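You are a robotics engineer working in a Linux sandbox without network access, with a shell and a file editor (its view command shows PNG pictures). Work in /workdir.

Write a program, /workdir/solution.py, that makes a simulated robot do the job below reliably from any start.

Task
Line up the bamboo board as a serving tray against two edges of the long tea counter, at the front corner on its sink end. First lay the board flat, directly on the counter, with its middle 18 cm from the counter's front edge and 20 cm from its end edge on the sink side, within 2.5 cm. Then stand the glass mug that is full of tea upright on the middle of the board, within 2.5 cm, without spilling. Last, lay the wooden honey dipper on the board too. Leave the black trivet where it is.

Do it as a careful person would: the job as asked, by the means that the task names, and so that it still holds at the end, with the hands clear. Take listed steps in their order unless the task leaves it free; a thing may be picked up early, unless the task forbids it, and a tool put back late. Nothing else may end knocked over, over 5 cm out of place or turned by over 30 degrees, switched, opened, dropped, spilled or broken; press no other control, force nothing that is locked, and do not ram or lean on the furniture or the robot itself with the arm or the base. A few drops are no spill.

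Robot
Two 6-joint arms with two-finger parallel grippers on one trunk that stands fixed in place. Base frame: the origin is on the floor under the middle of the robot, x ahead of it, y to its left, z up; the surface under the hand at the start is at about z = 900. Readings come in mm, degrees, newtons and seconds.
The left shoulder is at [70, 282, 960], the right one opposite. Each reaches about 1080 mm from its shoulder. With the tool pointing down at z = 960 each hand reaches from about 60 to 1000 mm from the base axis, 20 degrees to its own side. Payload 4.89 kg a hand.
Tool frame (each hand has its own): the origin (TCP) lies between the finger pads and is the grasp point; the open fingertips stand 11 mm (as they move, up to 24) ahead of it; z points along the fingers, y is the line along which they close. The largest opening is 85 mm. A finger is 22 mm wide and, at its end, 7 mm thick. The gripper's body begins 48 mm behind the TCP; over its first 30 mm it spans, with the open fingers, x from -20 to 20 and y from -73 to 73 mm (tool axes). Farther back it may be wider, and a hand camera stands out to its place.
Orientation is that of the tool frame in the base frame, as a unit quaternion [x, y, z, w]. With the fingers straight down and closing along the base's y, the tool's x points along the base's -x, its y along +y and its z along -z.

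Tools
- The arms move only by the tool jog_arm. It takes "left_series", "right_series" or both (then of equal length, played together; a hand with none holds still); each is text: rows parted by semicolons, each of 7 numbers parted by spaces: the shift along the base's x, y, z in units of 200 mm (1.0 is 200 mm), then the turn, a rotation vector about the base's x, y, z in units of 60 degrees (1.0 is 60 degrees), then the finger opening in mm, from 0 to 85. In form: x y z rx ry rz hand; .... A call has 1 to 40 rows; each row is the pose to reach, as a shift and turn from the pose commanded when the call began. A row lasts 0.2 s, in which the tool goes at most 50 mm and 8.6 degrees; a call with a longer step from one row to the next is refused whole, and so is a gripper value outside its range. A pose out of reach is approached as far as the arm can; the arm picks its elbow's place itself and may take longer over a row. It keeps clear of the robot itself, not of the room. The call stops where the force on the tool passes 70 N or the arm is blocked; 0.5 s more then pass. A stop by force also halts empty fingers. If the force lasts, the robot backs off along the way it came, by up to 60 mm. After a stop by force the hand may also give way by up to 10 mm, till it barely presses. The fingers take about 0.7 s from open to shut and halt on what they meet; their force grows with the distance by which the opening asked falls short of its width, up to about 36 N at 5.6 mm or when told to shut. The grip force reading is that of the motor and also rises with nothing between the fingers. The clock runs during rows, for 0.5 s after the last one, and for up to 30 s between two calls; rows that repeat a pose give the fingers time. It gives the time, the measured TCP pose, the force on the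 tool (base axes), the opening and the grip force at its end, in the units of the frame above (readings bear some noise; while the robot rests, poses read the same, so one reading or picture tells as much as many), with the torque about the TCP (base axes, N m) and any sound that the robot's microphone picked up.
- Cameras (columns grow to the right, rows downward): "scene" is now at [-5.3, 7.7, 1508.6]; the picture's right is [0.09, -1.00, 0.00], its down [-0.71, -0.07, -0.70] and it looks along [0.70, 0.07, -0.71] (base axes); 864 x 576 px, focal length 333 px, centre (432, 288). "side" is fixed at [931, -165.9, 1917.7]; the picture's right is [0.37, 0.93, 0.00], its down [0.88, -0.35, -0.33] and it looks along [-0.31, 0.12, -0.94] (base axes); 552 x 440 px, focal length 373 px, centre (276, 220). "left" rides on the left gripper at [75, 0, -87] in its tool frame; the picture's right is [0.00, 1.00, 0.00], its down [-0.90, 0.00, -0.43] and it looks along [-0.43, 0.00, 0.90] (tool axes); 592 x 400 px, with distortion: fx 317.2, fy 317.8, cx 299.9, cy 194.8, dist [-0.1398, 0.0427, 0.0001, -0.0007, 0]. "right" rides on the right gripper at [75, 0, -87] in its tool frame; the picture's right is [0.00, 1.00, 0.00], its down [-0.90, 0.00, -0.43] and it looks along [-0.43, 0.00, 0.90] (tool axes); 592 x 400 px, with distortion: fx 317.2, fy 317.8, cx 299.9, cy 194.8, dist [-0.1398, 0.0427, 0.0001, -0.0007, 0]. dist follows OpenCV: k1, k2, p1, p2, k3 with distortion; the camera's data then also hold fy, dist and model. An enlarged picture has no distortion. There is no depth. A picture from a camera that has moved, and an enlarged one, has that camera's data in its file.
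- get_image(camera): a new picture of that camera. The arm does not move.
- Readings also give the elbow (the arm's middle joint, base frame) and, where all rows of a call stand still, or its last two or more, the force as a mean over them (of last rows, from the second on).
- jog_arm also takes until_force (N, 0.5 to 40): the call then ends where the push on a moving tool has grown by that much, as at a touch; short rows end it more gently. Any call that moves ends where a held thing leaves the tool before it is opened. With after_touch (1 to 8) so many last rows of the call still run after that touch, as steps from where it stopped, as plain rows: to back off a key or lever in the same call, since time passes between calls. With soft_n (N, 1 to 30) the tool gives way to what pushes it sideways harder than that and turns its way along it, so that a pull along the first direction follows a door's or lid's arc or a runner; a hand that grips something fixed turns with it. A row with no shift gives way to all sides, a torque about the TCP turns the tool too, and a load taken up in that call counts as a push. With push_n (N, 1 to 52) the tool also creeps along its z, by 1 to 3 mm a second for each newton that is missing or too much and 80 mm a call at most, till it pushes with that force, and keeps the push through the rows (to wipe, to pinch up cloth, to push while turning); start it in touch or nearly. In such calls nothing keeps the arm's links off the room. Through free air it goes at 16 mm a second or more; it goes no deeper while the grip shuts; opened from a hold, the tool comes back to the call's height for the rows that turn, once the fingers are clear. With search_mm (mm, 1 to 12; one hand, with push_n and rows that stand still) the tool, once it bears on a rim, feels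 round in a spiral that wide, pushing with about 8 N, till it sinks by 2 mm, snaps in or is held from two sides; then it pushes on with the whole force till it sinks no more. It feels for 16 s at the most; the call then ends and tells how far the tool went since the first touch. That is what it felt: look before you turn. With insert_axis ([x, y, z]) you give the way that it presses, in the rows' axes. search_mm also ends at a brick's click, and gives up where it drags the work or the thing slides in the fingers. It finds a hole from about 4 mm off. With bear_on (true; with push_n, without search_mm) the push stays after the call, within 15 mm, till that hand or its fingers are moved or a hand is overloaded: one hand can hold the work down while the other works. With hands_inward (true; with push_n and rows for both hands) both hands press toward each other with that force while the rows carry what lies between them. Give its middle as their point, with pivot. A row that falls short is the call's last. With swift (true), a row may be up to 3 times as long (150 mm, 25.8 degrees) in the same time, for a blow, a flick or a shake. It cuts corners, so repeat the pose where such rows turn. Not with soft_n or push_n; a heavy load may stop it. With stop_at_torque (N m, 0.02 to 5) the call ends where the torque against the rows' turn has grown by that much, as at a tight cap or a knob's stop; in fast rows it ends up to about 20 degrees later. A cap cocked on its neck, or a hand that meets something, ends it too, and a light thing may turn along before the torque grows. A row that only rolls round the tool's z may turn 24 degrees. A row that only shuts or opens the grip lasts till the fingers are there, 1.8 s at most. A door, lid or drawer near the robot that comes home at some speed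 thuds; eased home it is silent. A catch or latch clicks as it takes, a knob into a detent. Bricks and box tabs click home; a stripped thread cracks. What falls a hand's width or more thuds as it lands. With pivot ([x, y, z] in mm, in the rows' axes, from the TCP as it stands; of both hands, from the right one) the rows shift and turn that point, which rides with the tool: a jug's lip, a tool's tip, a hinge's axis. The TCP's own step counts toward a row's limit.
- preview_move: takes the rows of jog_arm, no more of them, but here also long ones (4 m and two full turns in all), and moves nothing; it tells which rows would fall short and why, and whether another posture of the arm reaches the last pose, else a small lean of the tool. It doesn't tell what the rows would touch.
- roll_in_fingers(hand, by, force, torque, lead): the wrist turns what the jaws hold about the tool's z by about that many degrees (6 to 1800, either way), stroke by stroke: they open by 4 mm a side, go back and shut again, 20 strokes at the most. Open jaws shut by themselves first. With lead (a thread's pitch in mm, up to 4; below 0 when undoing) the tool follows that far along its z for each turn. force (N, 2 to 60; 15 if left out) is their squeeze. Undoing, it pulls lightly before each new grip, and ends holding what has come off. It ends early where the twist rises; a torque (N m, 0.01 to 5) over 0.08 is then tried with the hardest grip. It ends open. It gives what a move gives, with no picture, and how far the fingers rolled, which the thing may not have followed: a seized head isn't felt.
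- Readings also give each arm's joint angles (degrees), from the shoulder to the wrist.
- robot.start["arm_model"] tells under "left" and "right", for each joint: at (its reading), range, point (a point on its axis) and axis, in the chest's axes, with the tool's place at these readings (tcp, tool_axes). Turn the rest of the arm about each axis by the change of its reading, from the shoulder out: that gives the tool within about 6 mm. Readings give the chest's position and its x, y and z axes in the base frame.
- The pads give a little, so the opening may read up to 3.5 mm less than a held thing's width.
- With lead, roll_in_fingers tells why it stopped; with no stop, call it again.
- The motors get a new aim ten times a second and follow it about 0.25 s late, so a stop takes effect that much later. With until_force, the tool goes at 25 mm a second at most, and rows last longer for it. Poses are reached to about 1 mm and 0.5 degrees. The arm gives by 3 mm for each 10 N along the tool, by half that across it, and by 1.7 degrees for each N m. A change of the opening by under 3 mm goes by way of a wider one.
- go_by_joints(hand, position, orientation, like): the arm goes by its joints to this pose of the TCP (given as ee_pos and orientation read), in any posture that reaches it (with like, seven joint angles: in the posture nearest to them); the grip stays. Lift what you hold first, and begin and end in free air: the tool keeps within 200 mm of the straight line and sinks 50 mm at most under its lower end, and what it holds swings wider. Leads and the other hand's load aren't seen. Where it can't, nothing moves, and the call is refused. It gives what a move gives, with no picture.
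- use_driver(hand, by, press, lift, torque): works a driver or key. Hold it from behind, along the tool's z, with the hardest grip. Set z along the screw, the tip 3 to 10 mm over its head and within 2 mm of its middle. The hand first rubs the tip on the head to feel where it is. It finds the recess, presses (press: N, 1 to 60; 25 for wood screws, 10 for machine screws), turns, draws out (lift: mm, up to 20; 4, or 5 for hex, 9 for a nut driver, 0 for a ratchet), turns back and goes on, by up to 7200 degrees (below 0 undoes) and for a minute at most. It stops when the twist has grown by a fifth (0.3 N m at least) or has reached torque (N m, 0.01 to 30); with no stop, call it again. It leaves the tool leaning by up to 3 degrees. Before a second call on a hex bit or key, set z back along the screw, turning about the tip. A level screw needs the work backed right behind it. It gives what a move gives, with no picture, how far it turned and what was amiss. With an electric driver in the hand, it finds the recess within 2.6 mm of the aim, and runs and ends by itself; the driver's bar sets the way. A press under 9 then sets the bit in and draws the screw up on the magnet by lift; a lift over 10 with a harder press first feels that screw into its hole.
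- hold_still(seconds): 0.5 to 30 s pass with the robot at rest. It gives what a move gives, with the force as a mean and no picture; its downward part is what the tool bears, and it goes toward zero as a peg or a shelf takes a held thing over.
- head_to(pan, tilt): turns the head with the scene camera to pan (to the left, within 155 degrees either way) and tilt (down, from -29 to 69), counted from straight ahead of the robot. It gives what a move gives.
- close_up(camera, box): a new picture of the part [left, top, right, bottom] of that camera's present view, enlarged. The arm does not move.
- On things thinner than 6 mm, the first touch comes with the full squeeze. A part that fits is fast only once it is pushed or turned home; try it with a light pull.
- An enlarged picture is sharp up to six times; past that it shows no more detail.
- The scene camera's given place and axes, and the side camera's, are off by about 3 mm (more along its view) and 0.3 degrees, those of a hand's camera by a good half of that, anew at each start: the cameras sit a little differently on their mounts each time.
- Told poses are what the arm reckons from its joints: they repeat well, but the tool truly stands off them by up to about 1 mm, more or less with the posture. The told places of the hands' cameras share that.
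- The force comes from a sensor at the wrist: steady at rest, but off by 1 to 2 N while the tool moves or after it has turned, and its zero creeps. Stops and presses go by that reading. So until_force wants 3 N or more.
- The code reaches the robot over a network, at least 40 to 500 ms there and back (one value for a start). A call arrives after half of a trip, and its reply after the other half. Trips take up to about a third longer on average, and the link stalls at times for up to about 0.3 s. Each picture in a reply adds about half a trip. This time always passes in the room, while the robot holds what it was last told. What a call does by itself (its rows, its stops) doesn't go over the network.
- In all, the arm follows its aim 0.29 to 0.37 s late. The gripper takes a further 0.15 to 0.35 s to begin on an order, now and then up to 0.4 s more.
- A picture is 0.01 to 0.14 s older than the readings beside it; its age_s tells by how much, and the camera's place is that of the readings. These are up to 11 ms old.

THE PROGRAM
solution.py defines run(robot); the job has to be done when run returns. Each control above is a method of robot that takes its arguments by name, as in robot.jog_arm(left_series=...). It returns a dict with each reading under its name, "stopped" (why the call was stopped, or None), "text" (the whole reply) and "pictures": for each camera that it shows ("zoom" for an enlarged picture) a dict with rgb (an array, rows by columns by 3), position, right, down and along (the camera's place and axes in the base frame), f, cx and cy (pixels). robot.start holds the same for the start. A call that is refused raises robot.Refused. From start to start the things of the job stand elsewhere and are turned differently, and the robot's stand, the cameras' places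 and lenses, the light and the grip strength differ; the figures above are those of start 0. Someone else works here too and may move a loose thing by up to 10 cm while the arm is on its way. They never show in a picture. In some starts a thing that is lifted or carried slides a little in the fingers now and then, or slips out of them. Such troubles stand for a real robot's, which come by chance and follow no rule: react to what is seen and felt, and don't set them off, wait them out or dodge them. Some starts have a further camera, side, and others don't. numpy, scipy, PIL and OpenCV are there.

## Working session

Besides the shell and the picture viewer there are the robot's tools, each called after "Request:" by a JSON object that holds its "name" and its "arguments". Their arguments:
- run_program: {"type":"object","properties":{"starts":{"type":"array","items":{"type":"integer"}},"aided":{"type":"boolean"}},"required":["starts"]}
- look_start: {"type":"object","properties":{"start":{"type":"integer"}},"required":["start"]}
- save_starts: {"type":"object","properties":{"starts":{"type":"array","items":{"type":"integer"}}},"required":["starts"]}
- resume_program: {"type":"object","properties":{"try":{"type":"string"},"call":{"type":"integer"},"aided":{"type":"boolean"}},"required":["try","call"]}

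Start 0 reads:
time: 0.0
left_ee_pos: [514.3, 316.7, 1198.4]
left_orientation: [0.001, 1.0, 0.0, 0.0]
left_force: [0.0, 0.0, 0.0]
left_moment: [0.0, 0.0, 0.0]
left_opening: 85.3
left_gripper_force: 0.2
left_joint angles: [-3.9, -5.6, 0.0, 87.2, 81.6, 90.0, -4.0]
left_elbow: [19.1, 410.1, 1382.9]
right_ee_pos: [453.1, -140.1, 1203.0]
right_orientation: [0.001, 1.0, 0.001, 0.0]
right_force: [0.0, 0.0, 0.0]
right_moment: [0.0, 0.0, 0.0]
right_opening: 85.3
right_gripper_force: 0.0
right_joint angles: [19.3, -3.2, 0.0, 84.3, 81.1, 89.9, 19.4]
right_elbow: [34.9, -421.1, 1384.0]
chest position: [-0.1, -0.0, 960.1]
chest axes: [[1.0, 0.0, 0.0], [0.0, 1.0, 0.0], [0.0, 0.0, 1.0]]
head pan, tilt: [5.4, 45.3]
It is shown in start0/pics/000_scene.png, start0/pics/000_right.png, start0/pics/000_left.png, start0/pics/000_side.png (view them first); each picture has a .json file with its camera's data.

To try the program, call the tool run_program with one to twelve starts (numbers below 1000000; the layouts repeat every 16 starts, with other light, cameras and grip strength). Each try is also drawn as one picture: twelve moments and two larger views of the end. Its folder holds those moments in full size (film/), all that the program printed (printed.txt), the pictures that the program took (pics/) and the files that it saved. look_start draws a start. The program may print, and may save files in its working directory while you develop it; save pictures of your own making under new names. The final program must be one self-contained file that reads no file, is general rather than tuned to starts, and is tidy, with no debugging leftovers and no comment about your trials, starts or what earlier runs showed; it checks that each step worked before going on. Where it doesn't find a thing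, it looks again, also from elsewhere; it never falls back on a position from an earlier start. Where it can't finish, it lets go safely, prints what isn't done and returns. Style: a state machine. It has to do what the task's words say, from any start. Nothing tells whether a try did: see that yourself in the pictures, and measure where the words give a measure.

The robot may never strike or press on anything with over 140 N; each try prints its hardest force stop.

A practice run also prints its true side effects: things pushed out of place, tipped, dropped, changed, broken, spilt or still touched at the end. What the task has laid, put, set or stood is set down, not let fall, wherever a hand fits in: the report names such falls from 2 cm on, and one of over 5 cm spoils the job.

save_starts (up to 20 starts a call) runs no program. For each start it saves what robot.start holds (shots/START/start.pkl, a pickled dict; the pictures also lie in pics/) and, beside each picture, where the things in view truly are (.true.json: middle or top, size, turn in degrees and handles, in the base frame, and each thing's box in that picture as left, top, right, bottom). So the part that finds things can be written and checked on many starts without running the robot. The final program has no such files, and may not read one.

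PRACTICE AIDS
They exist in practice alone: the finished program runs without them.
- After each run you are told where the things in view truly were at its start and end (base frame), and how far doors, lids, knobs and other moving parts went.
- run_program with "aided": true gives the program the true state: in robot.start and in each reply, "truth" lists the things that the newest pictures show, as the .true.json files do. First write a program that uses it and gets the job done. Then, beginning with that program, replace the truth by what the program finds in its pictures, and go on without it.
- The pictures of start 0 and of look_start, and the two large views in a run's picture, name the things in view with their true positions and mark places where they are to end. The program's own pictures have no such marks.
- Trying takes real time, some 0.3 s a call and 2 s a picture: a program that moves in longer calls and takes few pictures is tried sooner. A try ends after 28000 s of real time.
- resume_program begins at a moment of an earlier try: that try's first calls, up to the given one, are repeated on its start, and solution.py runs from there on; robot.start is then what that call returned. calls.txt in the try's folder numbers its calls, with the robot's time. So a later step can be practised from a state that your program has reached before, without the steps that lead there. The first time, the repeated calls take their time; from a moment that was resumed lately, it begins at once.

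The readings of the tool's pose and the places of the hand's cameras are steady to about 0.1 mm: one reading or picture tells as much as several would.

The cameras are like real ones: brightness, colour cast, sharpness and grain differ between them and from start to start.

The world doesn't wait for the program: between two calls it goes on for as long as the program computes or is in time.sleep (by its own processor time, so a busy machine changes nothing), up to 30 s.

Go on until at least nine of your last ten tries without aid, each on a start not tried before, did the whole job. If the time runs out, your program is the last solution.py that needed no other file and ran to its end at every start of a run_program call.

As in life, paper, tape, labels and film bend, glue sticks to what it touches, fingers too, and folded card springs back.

```bash
cd /workdir; ls -laR . | head -50; cat start0/pics/*.json; nproc; free -g; python3 -c "import cv2, scipy, numpy; print(cv2.__version__, scipy.__version__, numpy.__version__)"; python3 --version; pip list 2>/dev/null
```

```text
.:
total 16
drwxr-xr-x  4 agent agent 4096 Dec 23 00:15 .
drwxr-xr-x 22 root  root  4096 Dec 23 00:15 ..
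drwxr-xr-x  2 agent agent 4096 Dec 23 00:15 pics
drwxr-xr-x  3 agent agent 4096 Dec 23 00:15 start0

./pics:
total 8
drwxr-xr-x 2 agent agent 4096 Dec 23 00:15 .
drwxr-xr-x 4 agent agent 4096 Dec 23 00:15 ..

./start0:
total 12
drwxr-xr-x 3 agent agent 4096 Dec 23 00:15 .
drwxr-xr-x 4 agent agent 4096 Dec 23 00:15 ..
drwxr-xr-x 2 agent agent 4096 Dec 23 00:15 pics

./start0/pics:
total 1748
drwxr-xr-x 2 agent agent   4096 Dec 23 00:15 .
drwxr-xr-x 3 agent agent   4096 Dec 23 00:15 ..
-rw-r--r-- 1 agent agent    273 Jan  1  1970 000_left.json
-rw-r--r-- 1 agent agent 318212 Jan  1  1970 000_left.png
-rw-r--r-- 1 agent agent    273 Jan  1  1970 000_right.json
-rw-r--r-- 1 agent agent 344040 Jan  1  1970 000_right.png
-rw-r--r-- 1 agent agent    193 Jan  1  1970 000_scene.json
-rw-r--r-- 1 agent agent 694863 Jan  1  1970 000_scene.png
-rw-r--r-- 1 agent agent    196 Jan  1  1970 000_side.json
-rw-r--r-- 1 agent agent 401439 Jan  1  1970 000_side.png
{"position": [437.5, 316.1, 1285.5], "right": [0.001, 1.0, -0.0004], "down": [0.9023, -0.0007, 0.4311], "along": [0.4311, -0.0007, -0.9023], "f": 317.2, "cx": 299.9, "cy": 194.8, "fy": 317.8, "dist": [-0.1398, 0.0427, 0.0001, -0.0007, 0], "model": "radial", "age_s": 0.121}{"position": [377.5, -139.7, 1291.0], "right": [0.0009, 1.0, 0.0017], "down": [0.9025, -0.0016, 0.4306], "along": [0.4306, 0.0012, -0.9025], "f": 317.2, "cx": 299.9, "cy": 194.8, "fy": 317.8, "dist": [-0.1398, 0.0427, 0.0001, -0.0007, 0], "model": "radial", "age_s": 0.109}{"position": [-5.3, 7.7, 1508.6], "right": [0.0949, -0.9955, 0.0], "down": [-0.7073, -0.0674, -0.7037], "along": [0.7005, 0.0668, -0.7105], "f": 332.6, "cx": 432.0, "cy": 288.0, "age_s": 0.092}{"position": [931.0, -165.9, 1917.7], "right": [0.3704, 0.9289, 0.0], "down": [0.8763, -0.3494, -0.3317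], "along": [-0.3081, 0.1229, -0.9434], "f": 372.7, "cx": 276.0, "cy": 220.0, "age_s": 0.105}2
               total        used        free      shared  buff/cache   available
Mem:               3           0           3           0           0           3
Swap:              0           0           0
4.12.0 1.16.1 2.3.5
Python 3.13.15
```

View /workdir/start0/pics/000_scene.png

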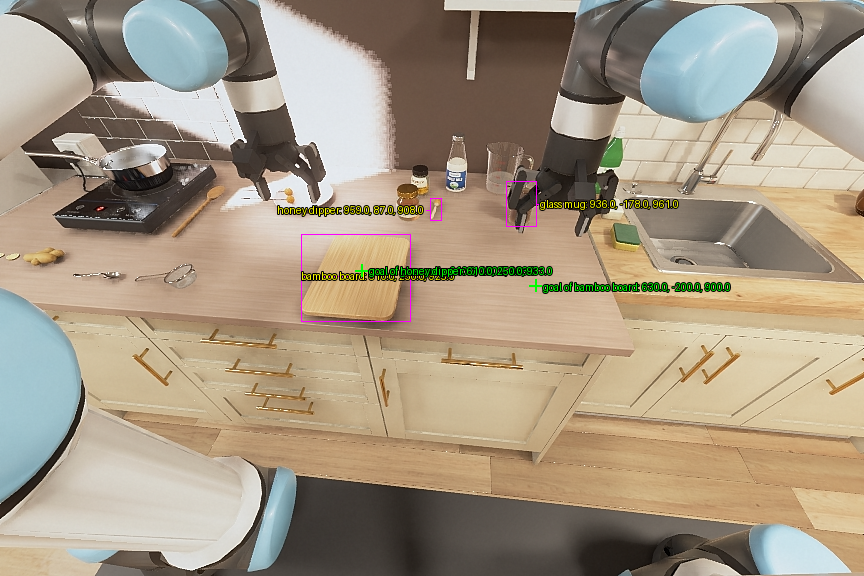

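View /workdir/start0/pics/000_right.png

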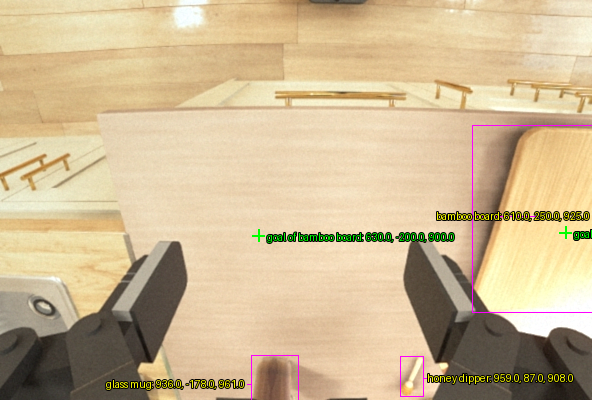

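View /workdir/start0/pics/000_left.png

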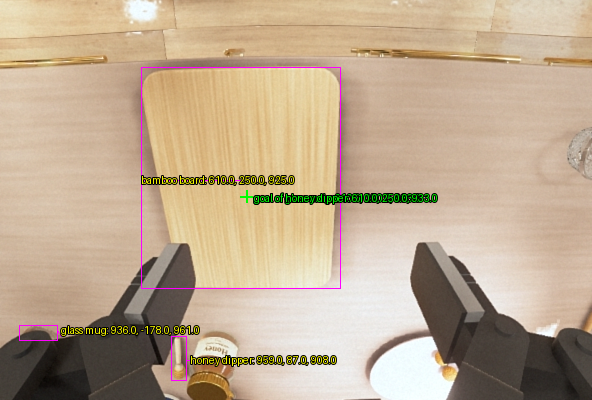

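View /workdir/start0/pics/000_side.png

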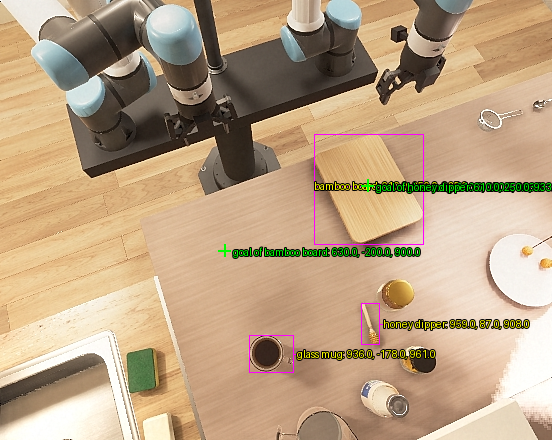

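Request:
{"name": "save_starts", "arguments": {"starts": [0,1,2,3,4,5,6,7,8,9,10,11,12,13,14,15]}}

```text
shots/0: start.pkl, pics/000_scene.true.json, pics/000_right.true.json, pics/000_left.true.json, pics/000_side.true.json
shots/1: start.pkl, pics/000_scene.true.json, pics/000_right.true.json, pics/000_left.true.json, pics/000_side.true.json
shots/2: start.pkl, pics/000_scene.true.json, pics/000_right.true.json, pics/000_left.true.json, pics/000_side.true.json
shots/3: start.pkl, pics/000_scene.true.json, pics/000_right.true.json, pics/000_left.true.json, pics/000_side.true.json
shots/4: start.pkl, pics/000_scene.true.json, pics/000_right.true.json, pics/000_left.true.json, pics/000_side.true.json
shots/5: start.pkl, pics/000_scene.true.json, pics/000_right.true.json, pics/000_left.true.json, pics/000_side.true.json
shots/6: start.pkl, pics/000_scene.true.json, pics/000_right.true.json, pics/000_left.true.json, pics/000_side.true.json
shots/7: start.pkl, pics/000_scene.true.json, pics/000_right.true.json, pics/000_left.true.json, pics/000_side.true.json
shots/8: start.pkl, pics/000_scene.true.json, pics/000_right.true.json, pics/000_left.true.json, pics/000_side.true.json
shots/9: start.pkl, pics/000_scene.true.json, pics/000_right.true.json, pics/000_left.true.json, pics/000_side.true.json
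shots/10: start.pkl, pics/000_scene.true.json, pics/000_right.true.json, pics/000_left.true.json, pics/000_side.true.json
shots/11: start.pkl, pics/000_scene.true.json, pics/000_right.true.json, pics/000_left.true.json, pics/000_side.true.json
shots/12: start.pkl, pics/000_scene.true.json, pics/000_right.true.json, pics/000_left.true.json, pics/000_side.true.json
shots/13: start.pkl, pics/000_scene.true.json, pics/000_right.true.json, pics/000_left.true.json, pics/000_side.true.json
shots/14: start.pkl, pics/000_scene.true.json, pics/000_right.true.json, pics/000_left.true.json, pics/000_side.true.json
shots/15: start.pkl, pics/000_scene.true.json, pics/000_right.true.json, pics/000_left.true.json, pics/000_side.true.json
```

```bash
cd /workdir; ls shots/0/pics; for f in shots/0/pics/*.true.json; do echo $f; cat $f; echo; done; python3 -c "
import pickle
d=pickle.load(open('shots/0/start.pkl','rb'))
for k,v in d.items():
    if k=='pictures':
        for c,p in v.items():
            print(c,{a:(b if a!='rgb' else b.shape) for a,b in p.items()})
    else: print(k,repr(v))
"
```

```text
000_left.json
000_left.png
000_left.true.json
000_right.json
000_right.png
000_right.true.json
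000_scene.json
000_scene.png
000_scene.true.json
000_side.json
000_side.png
000_side.true.json
shots/0/pics/000_left.true.json
{"time_s": 0.0, "things": [{"name": "bamboo board", "centre": [610.0, 250.0, 925.0], "size": [220.0, 300.0, 15.0], "yaw": -90.0, "tilt": 0, "foot_top_z": [918.0, 933.0], "box": [141, 67, 340, 288]}, {"name": "tea counter", "top": [830.0, 550.0, 900.0], "size": [1840.0, 720.0], "yaw": -90.0}, {"name": "glass mug", "centre": [936.0, -178.0, 961.0], "size": [104.0, 80.0, 121.0], "yaw": 50.0, "tilt": 0, "foot_top_z": [900.0, 1021.0], "box": [19, 325, 57, 340]}, {"name": "bamboo board", "top": [610.0, 250.0, 933.0], "size": [190.0, 270.0], "yaw": -93.0}, {"name": "honey dipper", "centre": [959.0, 87.0, 908.0], "size": [108.0, 22.0, 22.0], "yaw": -8.0, "tilt": 4, "foot_top_z": [893.0, 923.0], "box": [171, 336, 186, 380]}]}
shots/0/pics/000_right.true.json
{"time_s": 0.0, "things": [{"name": "bamboo board", "centre": [610.0, 250.0, 925.0], "size": [220.0, 300.0, 15.0], "yaw": -90.0, "tilt": 0, "foot_top_z": [918.0, 933.0], "box": [472, 125, 609, 312]}, {"name": "tea counter", "top": [830.0, 550.0, 900.0], "size": [1840.0, 720.0], "yaw": -90.0}, {"name": "glass mug", "centre": [936.0, -178.0, 961.0], "size": [104.0, 80.0, 121.0], "yaw": 50.0, "tilt": 0, "foot_top_z": [900.0, 1021.0], "box": [251, 355, 298, 408]}, {"name": "bamboo board", "top": [610.0, 250.0, 933.0], "size": [190.0, 270.0], "yaw": -93.0}, {"name": "honey dipper", "centre": [959.0, 87.0, 908.0], "size": [108.0, 22.0, 22.0], "yaw": -8.0, "tilt": 4, "foot_top_z": [893.0, 923.0], "box": [400, 356, 423, 396]}]}
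shots/0/pics/000_scene.true.json
{"time_s": 0.0, "things": [{"name": "bamboo board", "centre": [610.0, 250.0, 925.0], "size": [220.0, 300.0, 15.0], "yaw": -90.0, "tilt": 0, "foot_top_z": [918.0, 933.0], "box": [301, 234, 410, 321]}, {"name": "tea counter", "top": [830.0, 550.0, 900.0], "size": [1840.0, 720.0], "yaw": -90.0}, {"name": "glass mug", "centre": [936.0, -178.0, 961.0], "size": [104.0, 80.0, 121.0], "yaw": 50.0, "tilt": 0, "foot_top_z": [900.0, 1021.0], "box": [506, 181, 536, 226]}, {"name": "bamboo board", "top": [610.0, 250.0, 933.0], "size": [190.0, 270.0], "yaw": -93.0}, {"name": "honey dipper", "centre": [959.0, 87.0, 908.0], "size": [108.0, 22.0, 22.0], "yaw": -8.0, "tilt": 4, "foot_top_z": [893.0, 923.0], "box": [430, 198, 441, 220]}]}
shots/0/pics/000_side.true.json
{"time_s": 0.0, "things": [{"name": "bamboo board", "centre": [610.0, 250.0, 925.0], "size": [220.0, 300.0, 15.0], "yaw": -90.0, "tilt": 0, "foot_top_z": [918.0, 933.0], "box": [314, 134, 423, 244]}, {"name": "tea counter", "top": [830.0, 550.0, 900.0], "size": [1840.0, 720.0], "yaw": -90.0}, {"name": "glass mug", "centre": [936.0, -178.0, 961.0], "size": [104.0, 80.0, 121.0], "yaw": 50.0, "tilt": 0, "foot_top_z": [900.0, 1021.0], "box": [249, 335, 293, 372]}, {"name": "bamboo board", "top": [610.0, 250.0, 933.0], "size": [190.0, 270.0], "yaw": -93.0}, {"name": "honey dipper", "centre": [959.0, 87.0, 908.0], "size": [108.0, 22.0, 22.0], "yaw": -8.0, "tilt": 4, "foot_top_z": [893.0, 923.0], "box": [361, 303, 379, 344]}]}
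stopped None
text 'time: 0.0\nleft_ee_pos: [514.3, 316.7, 1198.4]\nleft_orientation: [0.001, 1.0, 0.0, 0.0]\nleft_force: [0.0, 0.0, 0.0]\nleft_moment: [0.0, 0.0, 0.0]\nleft_opening: 85.3\nleft_gripper_force: 0.2\nleft_joint angles: [-3.9, -5.6, 0.0, 87.2, 81.6, 90.0, -4.0]\nleft_elbow: [19.1, 410.1, 1382.9]\nright_ee_pos: [453.1, -140.1, 1203.0]\nright_orientation: [0.001, 1.0, 0.001, 0.0]\nright_force: [0.0, 0.0, 0.0]\nright_moment: [0.0, 0.0, 0.0]\nright_opening: 85.3\nright_gripper_force: 0.0\nright_joint angles: [19.3, -3.2, 0.0, 84.3, 81.1, 89.9, 19.4]\nright_elbow: [34.9, -421.1, 1384.0]\nchest position: [-0.1, -0.0, 960.1]\nchest axes: [[1.0, 0.0, 0.0], [0.0, 1.0, 0.0], [0.0, 0.0, 1.0]]\nhead pan, tilt: [5.4, 45.3]'
time 0.0
left_ee_pos [514.3, 316.7, 1198.4]
left_orientation [0.001, 1.0, 0.0, 0.0]
left_force [0.0, 0.0, 0.0]
left_moment [0.0, 0.0, 0.0]
left_opening 85.3
left_gripper_force 0.2
left_joint angles [-3.9, -5.6, 0.0, 87.2, 81.6, 90.0, -4.0]
left_elbow [19.1, 410.1, 1382.9]
right_ee_pos [453.1, -140.1, 1203.0]
right_orientation [0.001, 1.0, 0.001, 0.0]
right_force [0.0, 0.0, 0.0]
right_moment [0.0, 0.0, 0.0]
right_opening 85.3
right_gripper_force 0.0
right_joint angles [19.3, -3.2, 0.0, 84.3, 81.1, 89.9, 19.4]
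right_elbow [34.9, -421.1, 1384.0]
chest position [-0.1, -0.0, 960.1]
chest axes [[1.0, 0.0, 0.0], [0.0, 1.0, 0.0], [0.0, 0.0, 1.0]]
head pan, tilt [5.4, 45.3]
scene {'position': array([  -5.3,    7.7, 1508.6]), 'right': array([ 0.0949, -0.9955,  0.    ]), 'down': array([-0.7073, -0.0674, -0.7037]), 'along': array([ 0.7005,  0.0668, -0.7105]), 'f': 332.6, 'cx': 432.0, 'cy': 288.0, 'age_s': 0.092, 'rgb': (576, 864, 3)}
right {'position': array([ 377.5, -139.7, 1291. ]), 'right': array([9.0e-04, 1.0e+00, 1.7e-03]), 'down': array([ 0.9025, -0.0016,  0.4306]), 'along': array([ 0.4306,  0.0012, -0.9025]), 'f': 317.2, 'cx': 299.9, 'cy': 194.8, 'fy': 317.8, 'dist': array([-1.398e-01,  4.270e-02,  1.000e-04, -7.000e-04,  0.000e+00]), 'model': 'radial', 'age_s': 0.109, 'rgb': (400, 592, 3)}
left {'position': array([ 437.5,  316.1, 1285.5]), 'right': array([ 1.e-03,  1.e+00, -4.e-04]), 'down': array([ 9.023e-01, -7.000e-04,  4.311e-01]), 'along': array([ 4.311e-01, -7.000e-04, -9.023e-01]), 'f': 317.2, 'cx': 299.9, 'cy': 194.8, 'fy': 317.8, 'dist': array([-1.398e-01,  4.270e-02,  1.000e-04, -7.000e-04,  0.000e+00]), 'model': 'radial', 'age_s': 0.121, 'rgb': (400, 592, 3)}
side {'position': array([ 931. , -165.9, 1917.7]), 'right': array([0.3704, 0.9289, 0.    ]), 'down': array([ 0.8763, -0.3494, -0.3317]), 'along': array([-0.3081,  0.1229, -0.9434]), 'f': 372.7, 'cx': 276.0, 'cy': 220.0, 'age_s': 0.105, 'rgb': (440, 552, 3)}
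arm_model {'left': {'at': [-3.92, -5.62, 0.0, 87.19, 81.58, 89.97, -3.99], 'range': [[-170.0, 170.0], [-95.0, 112.0], [0.0, 0.0], [2.0, 164.0], [-66.0, 273.0], [-170.0, 170.0], [-175.0, 175.0]], 'point': [[60.0, 420.0, 0.0], [69.4, 282.3, 0.0], [69.4, 282.3, 0.0], [19.0, 410.2, 423.0], [405.8, 436.7, 480.4], [414.5, 310.0, 480.4], [514.3, 316.8, 380.4]], 'axis': [[0.0, 0.0, -1.0], [-0.0684, 0.9977, 0.0], [0.0, 0.0, 0.0], [-0.0684, 0.9977, 0.0], [0.0684, -0.9977, 0.0], [0.9977, 0.0684, 0.0002], [-0.0002, 0.0006, 1.0]], 'slides': [False, False, False, False, False, False, False], 'tcp': [514.3, 316.7, 238.4], 'tool_axes': [[-1.0, 0.0012, -0.0002], [0.0012, 1.0, -0.0006], [0.0002, -0.0006, -1.0]]}, 'right': {'at': [19.3, -3.21, 0.0, 84.28, 81.07, 89.92, 19.36], 'range': [[-170.0, 170.0], [-95.0, 112.0], [0.0, 0.0], [2.0, 164.0], [-66.0, 273.0], [-170.0, 170.0], [-175.0, 175.0]], 'point': [[60.0, -420.0, 0.0], [14.4, -289.8, 0.0], [14.4, -289.8, 0.0], [35.2, -421.3, 424.3], [400.7, -293.3, 485.2], [358.7, -173.4, 485.2], [453.0, -140.2, 385.2]], 'axis': [[0.0, 0.0, 1.0], [-0.3306, 0.9438, 0.0], [0.0, 0.0, 0.0], [-0.3306, 0.9438, 0.0], [0.3306, -0.9438, 0.0], [-0.9438, -0.3306, -0.0001], [-0.0003, 0.0014, -1.0]], 'slides': [False, False, False, False, False, False, False], 'tcp': [453.0, -140.0, 243.2], 'tool_axes': [[-1.0, 0.0009, 0.0003], [0.0009, 1.0, 0.0014], [-0.0003, 0.0014, -1.0]]}}
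```

```bash
cd /workdir; cat > tab.py <<'E'
import pickle,json,glob,sys
for s in sorted(int(p.split('/')[1]) for p in glob.glob('shots/*')):
    d=pickle.load(open(f'shots/{s}/start.pkl','rb'))
    T={}
    for f in glob.glob(f'shots/{s}/pics/*.true.json'):
        for t in json.load(open(f))['things']:
            t.pop('box',None)
            T[t['name']+('_top' if 'top' in t else '')]=t
    print(s,d['left_ee_pos'],d['right_ee_pos'],d['head pan, tilt'],d['chest position'],list(d['pictures']), d['pictures']['scene']['f'],d['pictures']['left']['f'],d['pictures']['scene']['position'])
    for k in sorted(T):
        t=dict(T[k]);t.pop('name');print('    ',k,list(t.values()))
E
python3 tab.py
python3 -c "
from PIL import Image
for g in range(4):
    M=Image.new('RGB',(1728,1152))
    for i in range(4):
        M.paste(Image.open(f'shots/{g*4+i}/pics/000_scene.png'),((i%2)*864,(i//2)*576))
    M.save(f'pics/m{g}.png')
"
```

```text
0 [514.3, 316.7, 1198.4] [453.1, -140.1, 1203.0] [5.4, 45.3] [-0.1, -0.0, 960.1] ['scene', 'right', 'left', 'side'] 332.6 317.2 [  -5.3    7.7 1508.6]
     bamboo board [[610.0, 250.0, 925.0], [220.0, 300.0, 15.0], -90.0, 0, [918.0, 933.0]]
     bamboo board_top [[610.0, 250.0, 933.0], [190.0, 270.0], -93.0]
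     glass mug [[936.0, -178.0, 961.0], [104.0, 80.0, 121.0], 50.0, 0, [900.0, 1021.0]]
     honey dipper [[959.0, 87.0, 908.0], [108.0, 22.0, 22.0], -8.0, 4, [893.0, 923.0]]
     tea counter_top [[830.0, 550.0, 900.0], [1840.0, 720.0], -90.0]
1 [500.8, 251.6, 1240.9] [515.9, -219.2, 1194.1] [9.5, 44.8] [-0.1, -0.0, 960.0] ['scene', 'right', 'left', 'side'] 345.1 317.2 [  -5.6   13.4 1509.4]
     bamboo board [[560.0, 250.0, 925.0], [220.0, 300.0, 15.0], -90.0, 0, [918.0, 933.0]]
     bamboo board_top [[560.0, 250.0, 933.0], [190.0, 270.0], -93.0]
     glass mug [[847.0, -268.0, 961.0], [104.0, 80.0, 121.0], 87.0, 0, [900.0, 1021.0]]
     gold jar lid [[835.0, 205.0, 992.0], [65.0, 64.0, 15.0], -102.0, 0, [984.0, 999.0]]
     honey dipper [[801.0, 117.0, 908.0], [108.0, 22.0, 22.0], 3.0, 4, [893.0, 923.0]]
     tea counter_top [[780.0, 550.0, 900.0], [1840.0, 720.0], -90.0]
2 [517.0, 216.8, 1209.0] [521.6, -205.5, 1176.2] [-3.2, 34.6] [-0.1, 0.0, 959.8] ['scene', 'right', 'left', 'side'] 373.3 317.2 [   2.2   -4.8 1524.5]
     bamboo board [[560.0, 250.0, 925.0], [220.0, 300.0, 15.0], -90.0, 0, [918.0, 933.0]]
     bamboo board_top [[560.0, 250.0, 933.0], [190.0, 270.0], -93.0]
     glass mug [[905.0, -317.0, 961.0], [104.0, 80.0, 121.0], 131.0, 0, [900.0, 1021.0]]
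     gold jar lid [[841.0, 205.0, 992.0], [65.0, 64.0, 15.0], -102.0, 0, [984.0, 999.0]]
     honey dipper [[675.0, 38.0, 908.0], [108.0, 22.0, 22.0], -2.0, 4, [893.0, 923.0]]
     honey jar [[841.0, 205.0, 948.0], [76.0, 76.0, 96.0], -102.0, 0, [900.0, 996.0]]
     tea counter_top [[780.0, 550.0, 900.0], [1840.0, 720.0], -90.0]
     tea cupboard drawer [[642.0, -75.0, 779.0], [[397.0, -75.0, 797.0]], 'slides', [-1.0, 0.0, 0.0], 0.0, [0.0, 475.0]]
3 [483.6, 283.4, 1226.1] [465.6, -88.5, 1193.2] [-5.4, 35.2] [0.2, 0.1, 960.0] ['scene', 'right', 'left', 'side'] 352.5 317.2 [   1.6   -8.3 1523.5]
     bamboo board [[560.0, 250.0, 925.0], [220.0, 300.0, 15.0], -90.0, 0, [918.0, 933.0]]
     bamboo board_top [[560.0, 250.0, 933.0], [190.0, 270.0], -93.0]
     glass mug [[856.0, -82.0, 961.0], [104.0, 80.0, 121.0], 170.0, 0, [900.0, 1021.0]]
     honey dipper [[902.0, 188.0, 908.0], [108.0, 22.0, 22.0], -84.0, 4, [893.0, 923.0]]
     tea counter_top [[780.0, 550.0, 900.0], [1840.0, 720.0], -90.0]
     tea cupboard drawer [[642.0, -75.0, 779.0], [[397.0, -75.0, 797.0]], 'slides', [-1.0, 0.0, 0.0], 0.0, [0.0, 475.0]]
4 [530.4, 183.5, 1158.3] [498.9, -255.5, 1211.8] [-4.9, 43.4] [0.2, 0.0, 959.9] ['scene', 'right', 'left', 'side'] 407.8 317.2 [  -3.7   -7.1 1511.4]
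     bamboo board [[560.0, 200.0, 925.0], [220.0, 300.0, 15.0], -90.0, 0, [918.0, 933.0]]
     bamboo board_top [[560.0, 200.0, 933.0], [190.0, 270.0], -93.0]
     glass mug [[848.0, -288.0, 961.0], [104.0, 80.0, 121.0], 172.0, 0, [900.0, 1021.0]]
     gold jar lid [[820.0, 155.0, 992.0], [65.0, 64.0, 15.0], -102.0, 0, [984.0, 999.0]]
     honey dipper [[816.0, -125.0, 908.0], [108.0, 22.0, 22.0], -31.0, 4, [893.0, 923.0]]
     honey jar [[820.0, 155.0, 948.0], [76.0, 76.0, 96.0], -102.0, 0, [900.0, 996.0]]
     tea counter_top [[780.0, 500.0, 900.0], [1840.0, 720.0], -90.0]
5 [482.7, 285.4, 1253.4] [447.6, -157.6, 1201.9] [7.1, 45.9] [-0.1, -0.1, 960.0] ['scene', 'right', 'left', 'side'] 436.8 317.2 [  -6.    10.  1507.8]
     bamboo board [[610.0, 300.0, 925.0], [220.0, 300.0, 15.0], -90.0, 0, [918.0, 933.0]]
     bamboo board_top [[610.0, 300.0, 933.0], [190.0, 270.0], -93.0]
     glass mug [[926.0, -181.0, 961.0], [104.0, 80.0, 121.0], 46.0, 0, [900.0, 1021.0]]
     honey dipper [[875.0, 99.0, 908.0], [108.0, 22.0, 22.0], -154.0, 4, [893.0, 923.0]]
     tea counter_top [[830.0, 600.0, 900.0], [1840.0, 720.0], -90.0]
6 [488.2, 275.5, 1223.5] [380.0, -79.0, 1215.1] [4.5, 34.2] [0.1, 0.2, 960.0] ['scene', 'right', 'left', 'side'] 330.7 317.2 [   2.2    7.  1525.1]
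     bamboo board [[560.0, 250.0, 925.0], [220.0, 300.0, 15.0], -90.0, 0, [918.0, 933.0]]
     bamboo board_top [[560.0, 250.0, 933.0], [190.0, 270.0], -93.0]
     glass mug [[854.0, -104.0, 961.0], [104.0, 80.0, 121.0], -94.0, 0, [900.0, 1021.0]]
     gold jar lid [[870.0, 250.0, 992.0], [65.0, 64.0, 15.0], -102.0, 0, [984.0, 999.0]]
     honey dipper [[769.0, 95.0, 908.0], [108.0, 22.0, 22.0], 81.0, 4, [893.0, 923.0]]
     tea counter_top [[780.0, 550.0, 900.0], [1840.0, 720.0], -90.0]
7 [578.5, 385.2, 1161.7] [379.9, -76.7, 1253.1] [10.9, 44.6] [0.1, 0.2, 959.9] ['scene', 'right', 'left', 'side'] 358.7 317.2 [  -5.8   15.5 1509.5]
     bamboo board [[610.0, 300.0, 925.0], [220.0, 300.0, 15.0], -90.0, 0, [918.0, 933.0]]
     bamboo board_top [[610.0, 300.0, 933.0], [190.0, 270.0], -93.0]
     glass mug [[993.0, -257.0, 961.0], [104.0, 80.0, 121.0], -84.0, 0, [900.0, 1021.0]]
     gold jar lid [[975.0, 255.0, 992.0], [65.0, 64.0, 15.0], -102.0, 0, [984.0, 999.0]]
     honey dipper [[890.0, 186.0, 908.0], [108.0, 22.0, 22.0], -83.0, 4, [893.0, 923.0]]
     tea counter_top [[830.0, 600.0, 900.0], [1840.0, 720.0], -90.0]
8 [551.4, 361.8, 1155.6] [381.6, -71.8, 1247.3] [-9.0, 47.0] [0.1, 0.0, 960.1] ['scene', 'right', 'left', 'side'] 371.1 317.2 [  -7.4  -12.5 1506.2]
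     bamboo board [[610.0, 250.0, 925.0], [220.0, 300.0, 15.0], -90.0, 0, [918.0, 933.0]]
     bamboo board_top [[610.0, 250.0, 933.0], [190.0, 270.0], -93.0]
     glass mug [[897.0, -42.0, 961.0], [104.0, 80.0, 121.0], -126.0, 0, [900.0, 1021.0]]
     gold jar lid [[920.0, 288.0, 992.0], [65.0, 64.0, 15.0], -102.0, 0, [984.0, 999.0]]
     honey dipper [[755.0, 24.0, 908.0], [108.0, 22.0, 22.0], -178.0, 4, [893.0, 923.0]]
     honey jar [[920.0, 288.0, 948.0], [76.0, 76.0, 96.0], -102.0, 0, [900.0, 996.0]]
     tea counter_top [[830.0, 550.0, 900.0], [1840.0, 720.0], -90.0]
     tea strainer [[550.0, 750.0, 924.0], [184.0, 65.0, 47.0], -90.0, 0, [900.0, 947.0], [[550.0, 790.0, 914.0]]]
     top drawer unit drawer [[691.0, 550.0, 779.0], [[447.0, 550.0, 797.0]], 'slides', [-1.0, 0.0, 0.0], 0.0, [0.0, 475.0]]
9 [440.9, 172.4, 1251.4] [549.1, -230.9, 1169.2] [-0.4, 42.9] [0.2, -0.1, 960.0] ['scene', 'right', 'left', 'side'] 426.8 317.2 [-3.100e+00 -6.000e-01  1.512e+03]
     bamboo board [[610.0, 250.0, 925.0], [220.0, 300.0, 15.0], -90.0, 0, [918.0, 933.0]]
     bamboo board_top [[610.0, 250.0, 933.0], [190.0, 270.0], -93.0]
     glass mug [[891.0, -320.0, 961.0], [104.0, 80.0, 121.0], 56.0, 0, [900.0, 1021.0]]
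     honey dipper [[913.0, 5.0, 908.0], [108.0, 22.0, 22.0], 130.0, 4, [893.0, 923.0]]
     tea counter_top [[830.0, 550.0, 900.0], [1840.0, 720.0], -90.0]
     tea cupboard drawer [[692.0, -75.0, 779.0], [[447.0, -75.0, 797.0]], 'slides', [-1.0, 0.0, 0.0], 0.0, [0.0, 475.0]]
10 [597.1, 323.6, 1169.2] [446.8, -158.8, 1243.4] [10.6, 34.3] [0.1, -0.1, 960.0] ['scene', 'right', 'left', 'side'] 322.9 317.2 [9.0000e-01 1.6300e+01 1.5249e+03]
     bamboo board [[660.0, 250.0, 925.0], [220.0, 300.0, 15.0], -90.0, 0, [918.0, 933.0]]
     bamboo board_top [[660.0, 250.0, 933.0], [190.0, 270.0], -93.0]
     glass mug [[1063.0, -349.0, 961.0], [104.0, 80.0, 121.0], -73.0, 0, [900.0, 1021.0]]
     gold jar lid [[970.0, 265.0, 992.0], [65.0, 64.0, 15.0], -102.0, 0, [984.0, 999.0]]
     honey dipper [[894.0, 6.0, 908.0], [108.0, 22.0, 22.0], 161.0, 4, [893.0, 923.0]]
     honey jar [[970.0, 265.0, 948.0], [76.0, 76.0, 96.0], -102.0, 0, [900.0, 996.0]]
     tea counter_top [[880.0, 550.0, 900.0], [1840.0, 720.0], -90.0]
11 [501.6, 249.4, 1182.5] [528.7, -185.4, 1157.5] [-1.0, 35.2] [0.1, 0.0, 960.1] ['scene', 'right', 'left', 'side'] 402.5 317.2 [ 1.9000e+00 -1.4000e+00  1.5235e+03]
     bamboo board [[610.0, 250.0, 925.0], [220.0, 300.0, 15.0], -90.0, 0, [918.0, 933.0]]
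     bamboo board_top [[610.0, 250.0, 933.0], [190.0, 270.0], -93.0]
     glass mug [[852.0, -154.0, 961.0], [104.0, 80.0, 121.0], 0.0, 0, [900.0, 1021.0]]
     honey dipper [[875.0, 87.0, 908.0], [108.0, 22.0, 22.0], 108.0, 4, [893.0, 923.0]]
     tea counter_top [[830.0, 550.0, 900.0], [1840.0, 720.0], -90.0]
     tea cupboard drawer [[692.0, -75.0, 779.0], [[447.0, -75.0, 797.0]], 'slides', [-1.0, 0.0, 0.0], 0.0, [0.0, 475.0]]
12 [479.4, 357.6, 1226.8] [445.3, -163.4, 1241.2] [-0.1, 32.0] [-0.1, -0.0, 959.9] ['scene', 'right', 'left', 'side'] 325.0 317.2 [ 3.6000e+00 -1.0000e-01  1.5286e+03]
     bamboo board [[610.0, 250.0, 925.0], [220.0, 300.0, 15.0], -90.0, 0, [918.0, 933.0]]
     bamboo board_top [[610.0, 250.0, 933.0], [190.0, 270.0], -93.0]
     glass mug [[866.0, -137.0, 961.0], [104.0, 80.0, 121.0], 84.0, 0, [900.0, 1021.0]]
     honey dipper [[974.0, 227.0, 908.0], [108.0, 22.0, 22.0], 40.0, 4, [893.0, 923.0]]
     tea counter_top [[830.0, 550.0, 900.0], [1840.0, 720.0], -90.0]
13 [592.3, 281.8, 1167.5] [505.2, -243.0, 1216.7] [8.1, 34.3] [-0.1, -0.1, 960.1] ['scene', 'right', 'left', 'side'] 342.3 317.2 [   1.6   12.4 1524.9]
     bamboo board [[610.0, 250.0, 925.0], [220.0, 300.0, 15.0], -90.0, 0, [918.0, 933.0]]
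     bamboo board_top [[610.0, 250.0, 933.0], [190.0, 270.0], -93.0]
     glass mug [[885.0, -316.0, 961.0], [104.0, 80.0, 121.0], 170.0, 0, [900.0, 1021.0]]
     gold jar lid [[966.0, 205.0, 992.0], [65.0, 64.0, 15.0], -102.0, 0, [984.0, 999.0]]
     honey dipper [[921.0, -216.0, 908.0], [108.0, 22.0, 22.0], 27.0, 4, [893.0, 923.0]]
     honey jar [[966.0, 205.0, 948.0], [76.0, 76.0, 96.0], -102.0, 0, [900.0, 996.0]]
     tea counter_top [[830.0, 550.0, 900.0], [1840.0, 720.0], -90.0]
14 [503.0, 247.5, 1213.7] [534.8, -167.6, 1172.8] [-7.1, 33.0] [0.2, 0.1, 959.9] ['scene', 'right', 'left', 'side'] 356.3 317.2 [   2.4  -11.  1526.9]
     bamboo board [[610.0, 200.0, 925.0], [220.0, 300.0, 15.0], -90.0, 0, [918.0, 933.0]]
     bamboo board_top [[610.0, 200.0, 933.0], [190.0, 270.0], -93.0]
     glass mug [[910.0, -273.0, 961.0], [104.0, 80.0, 121.0], 154.0, 0, [900.0, 1021.0]]
     honey dipper [[813.0, -46.0, 908.0], [108.0, 22.0, 22.0], -157.0, 4, [893.0, 923.0]]
     tea counter_top [[830.0, 500.0, 900.0], [1840.0, 720.0], -90.0]
     tea cupboard drawer [[692.0, -125.0, 779.0], [[447.0, -125.0, 797.0]], 'slides', [-1.0, 0.0, 0.0], 0.0, [0.0, 475.0]]
15 [458.8, 321.6, 1224.1] [522.7, -202.2, 1185.7] [4.0, 45.8] [-0.1, 0.2, 959.9] ['scene', 'right', 'left', 'side'] 385.2 317.2 [  -5.5    5.6 1507.9]
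     bamboo board [[660.0, 250.0, 925.0], [220.0, 300.0, 15.0], -90.0, 0, [918.0, 933.0]]
     bamboo board_top [[660.0, 250.0, 933.0], [190.0, 270.0], -93.0]
     glass mug [[916.0, -136.0, 961.0], [104.0, 80.0, 121.0], -23.0, 0, [900.0, 1021.0]]
     honey dipper [[882.0, 161.0, 908.0], [108.0, 22.0, 22.0], -51.0, 4, [893.0, 923.0]]
     tea counter_top [[880.0, 550.0, 900.0], [1840.0, 720.0], -90.0]
```

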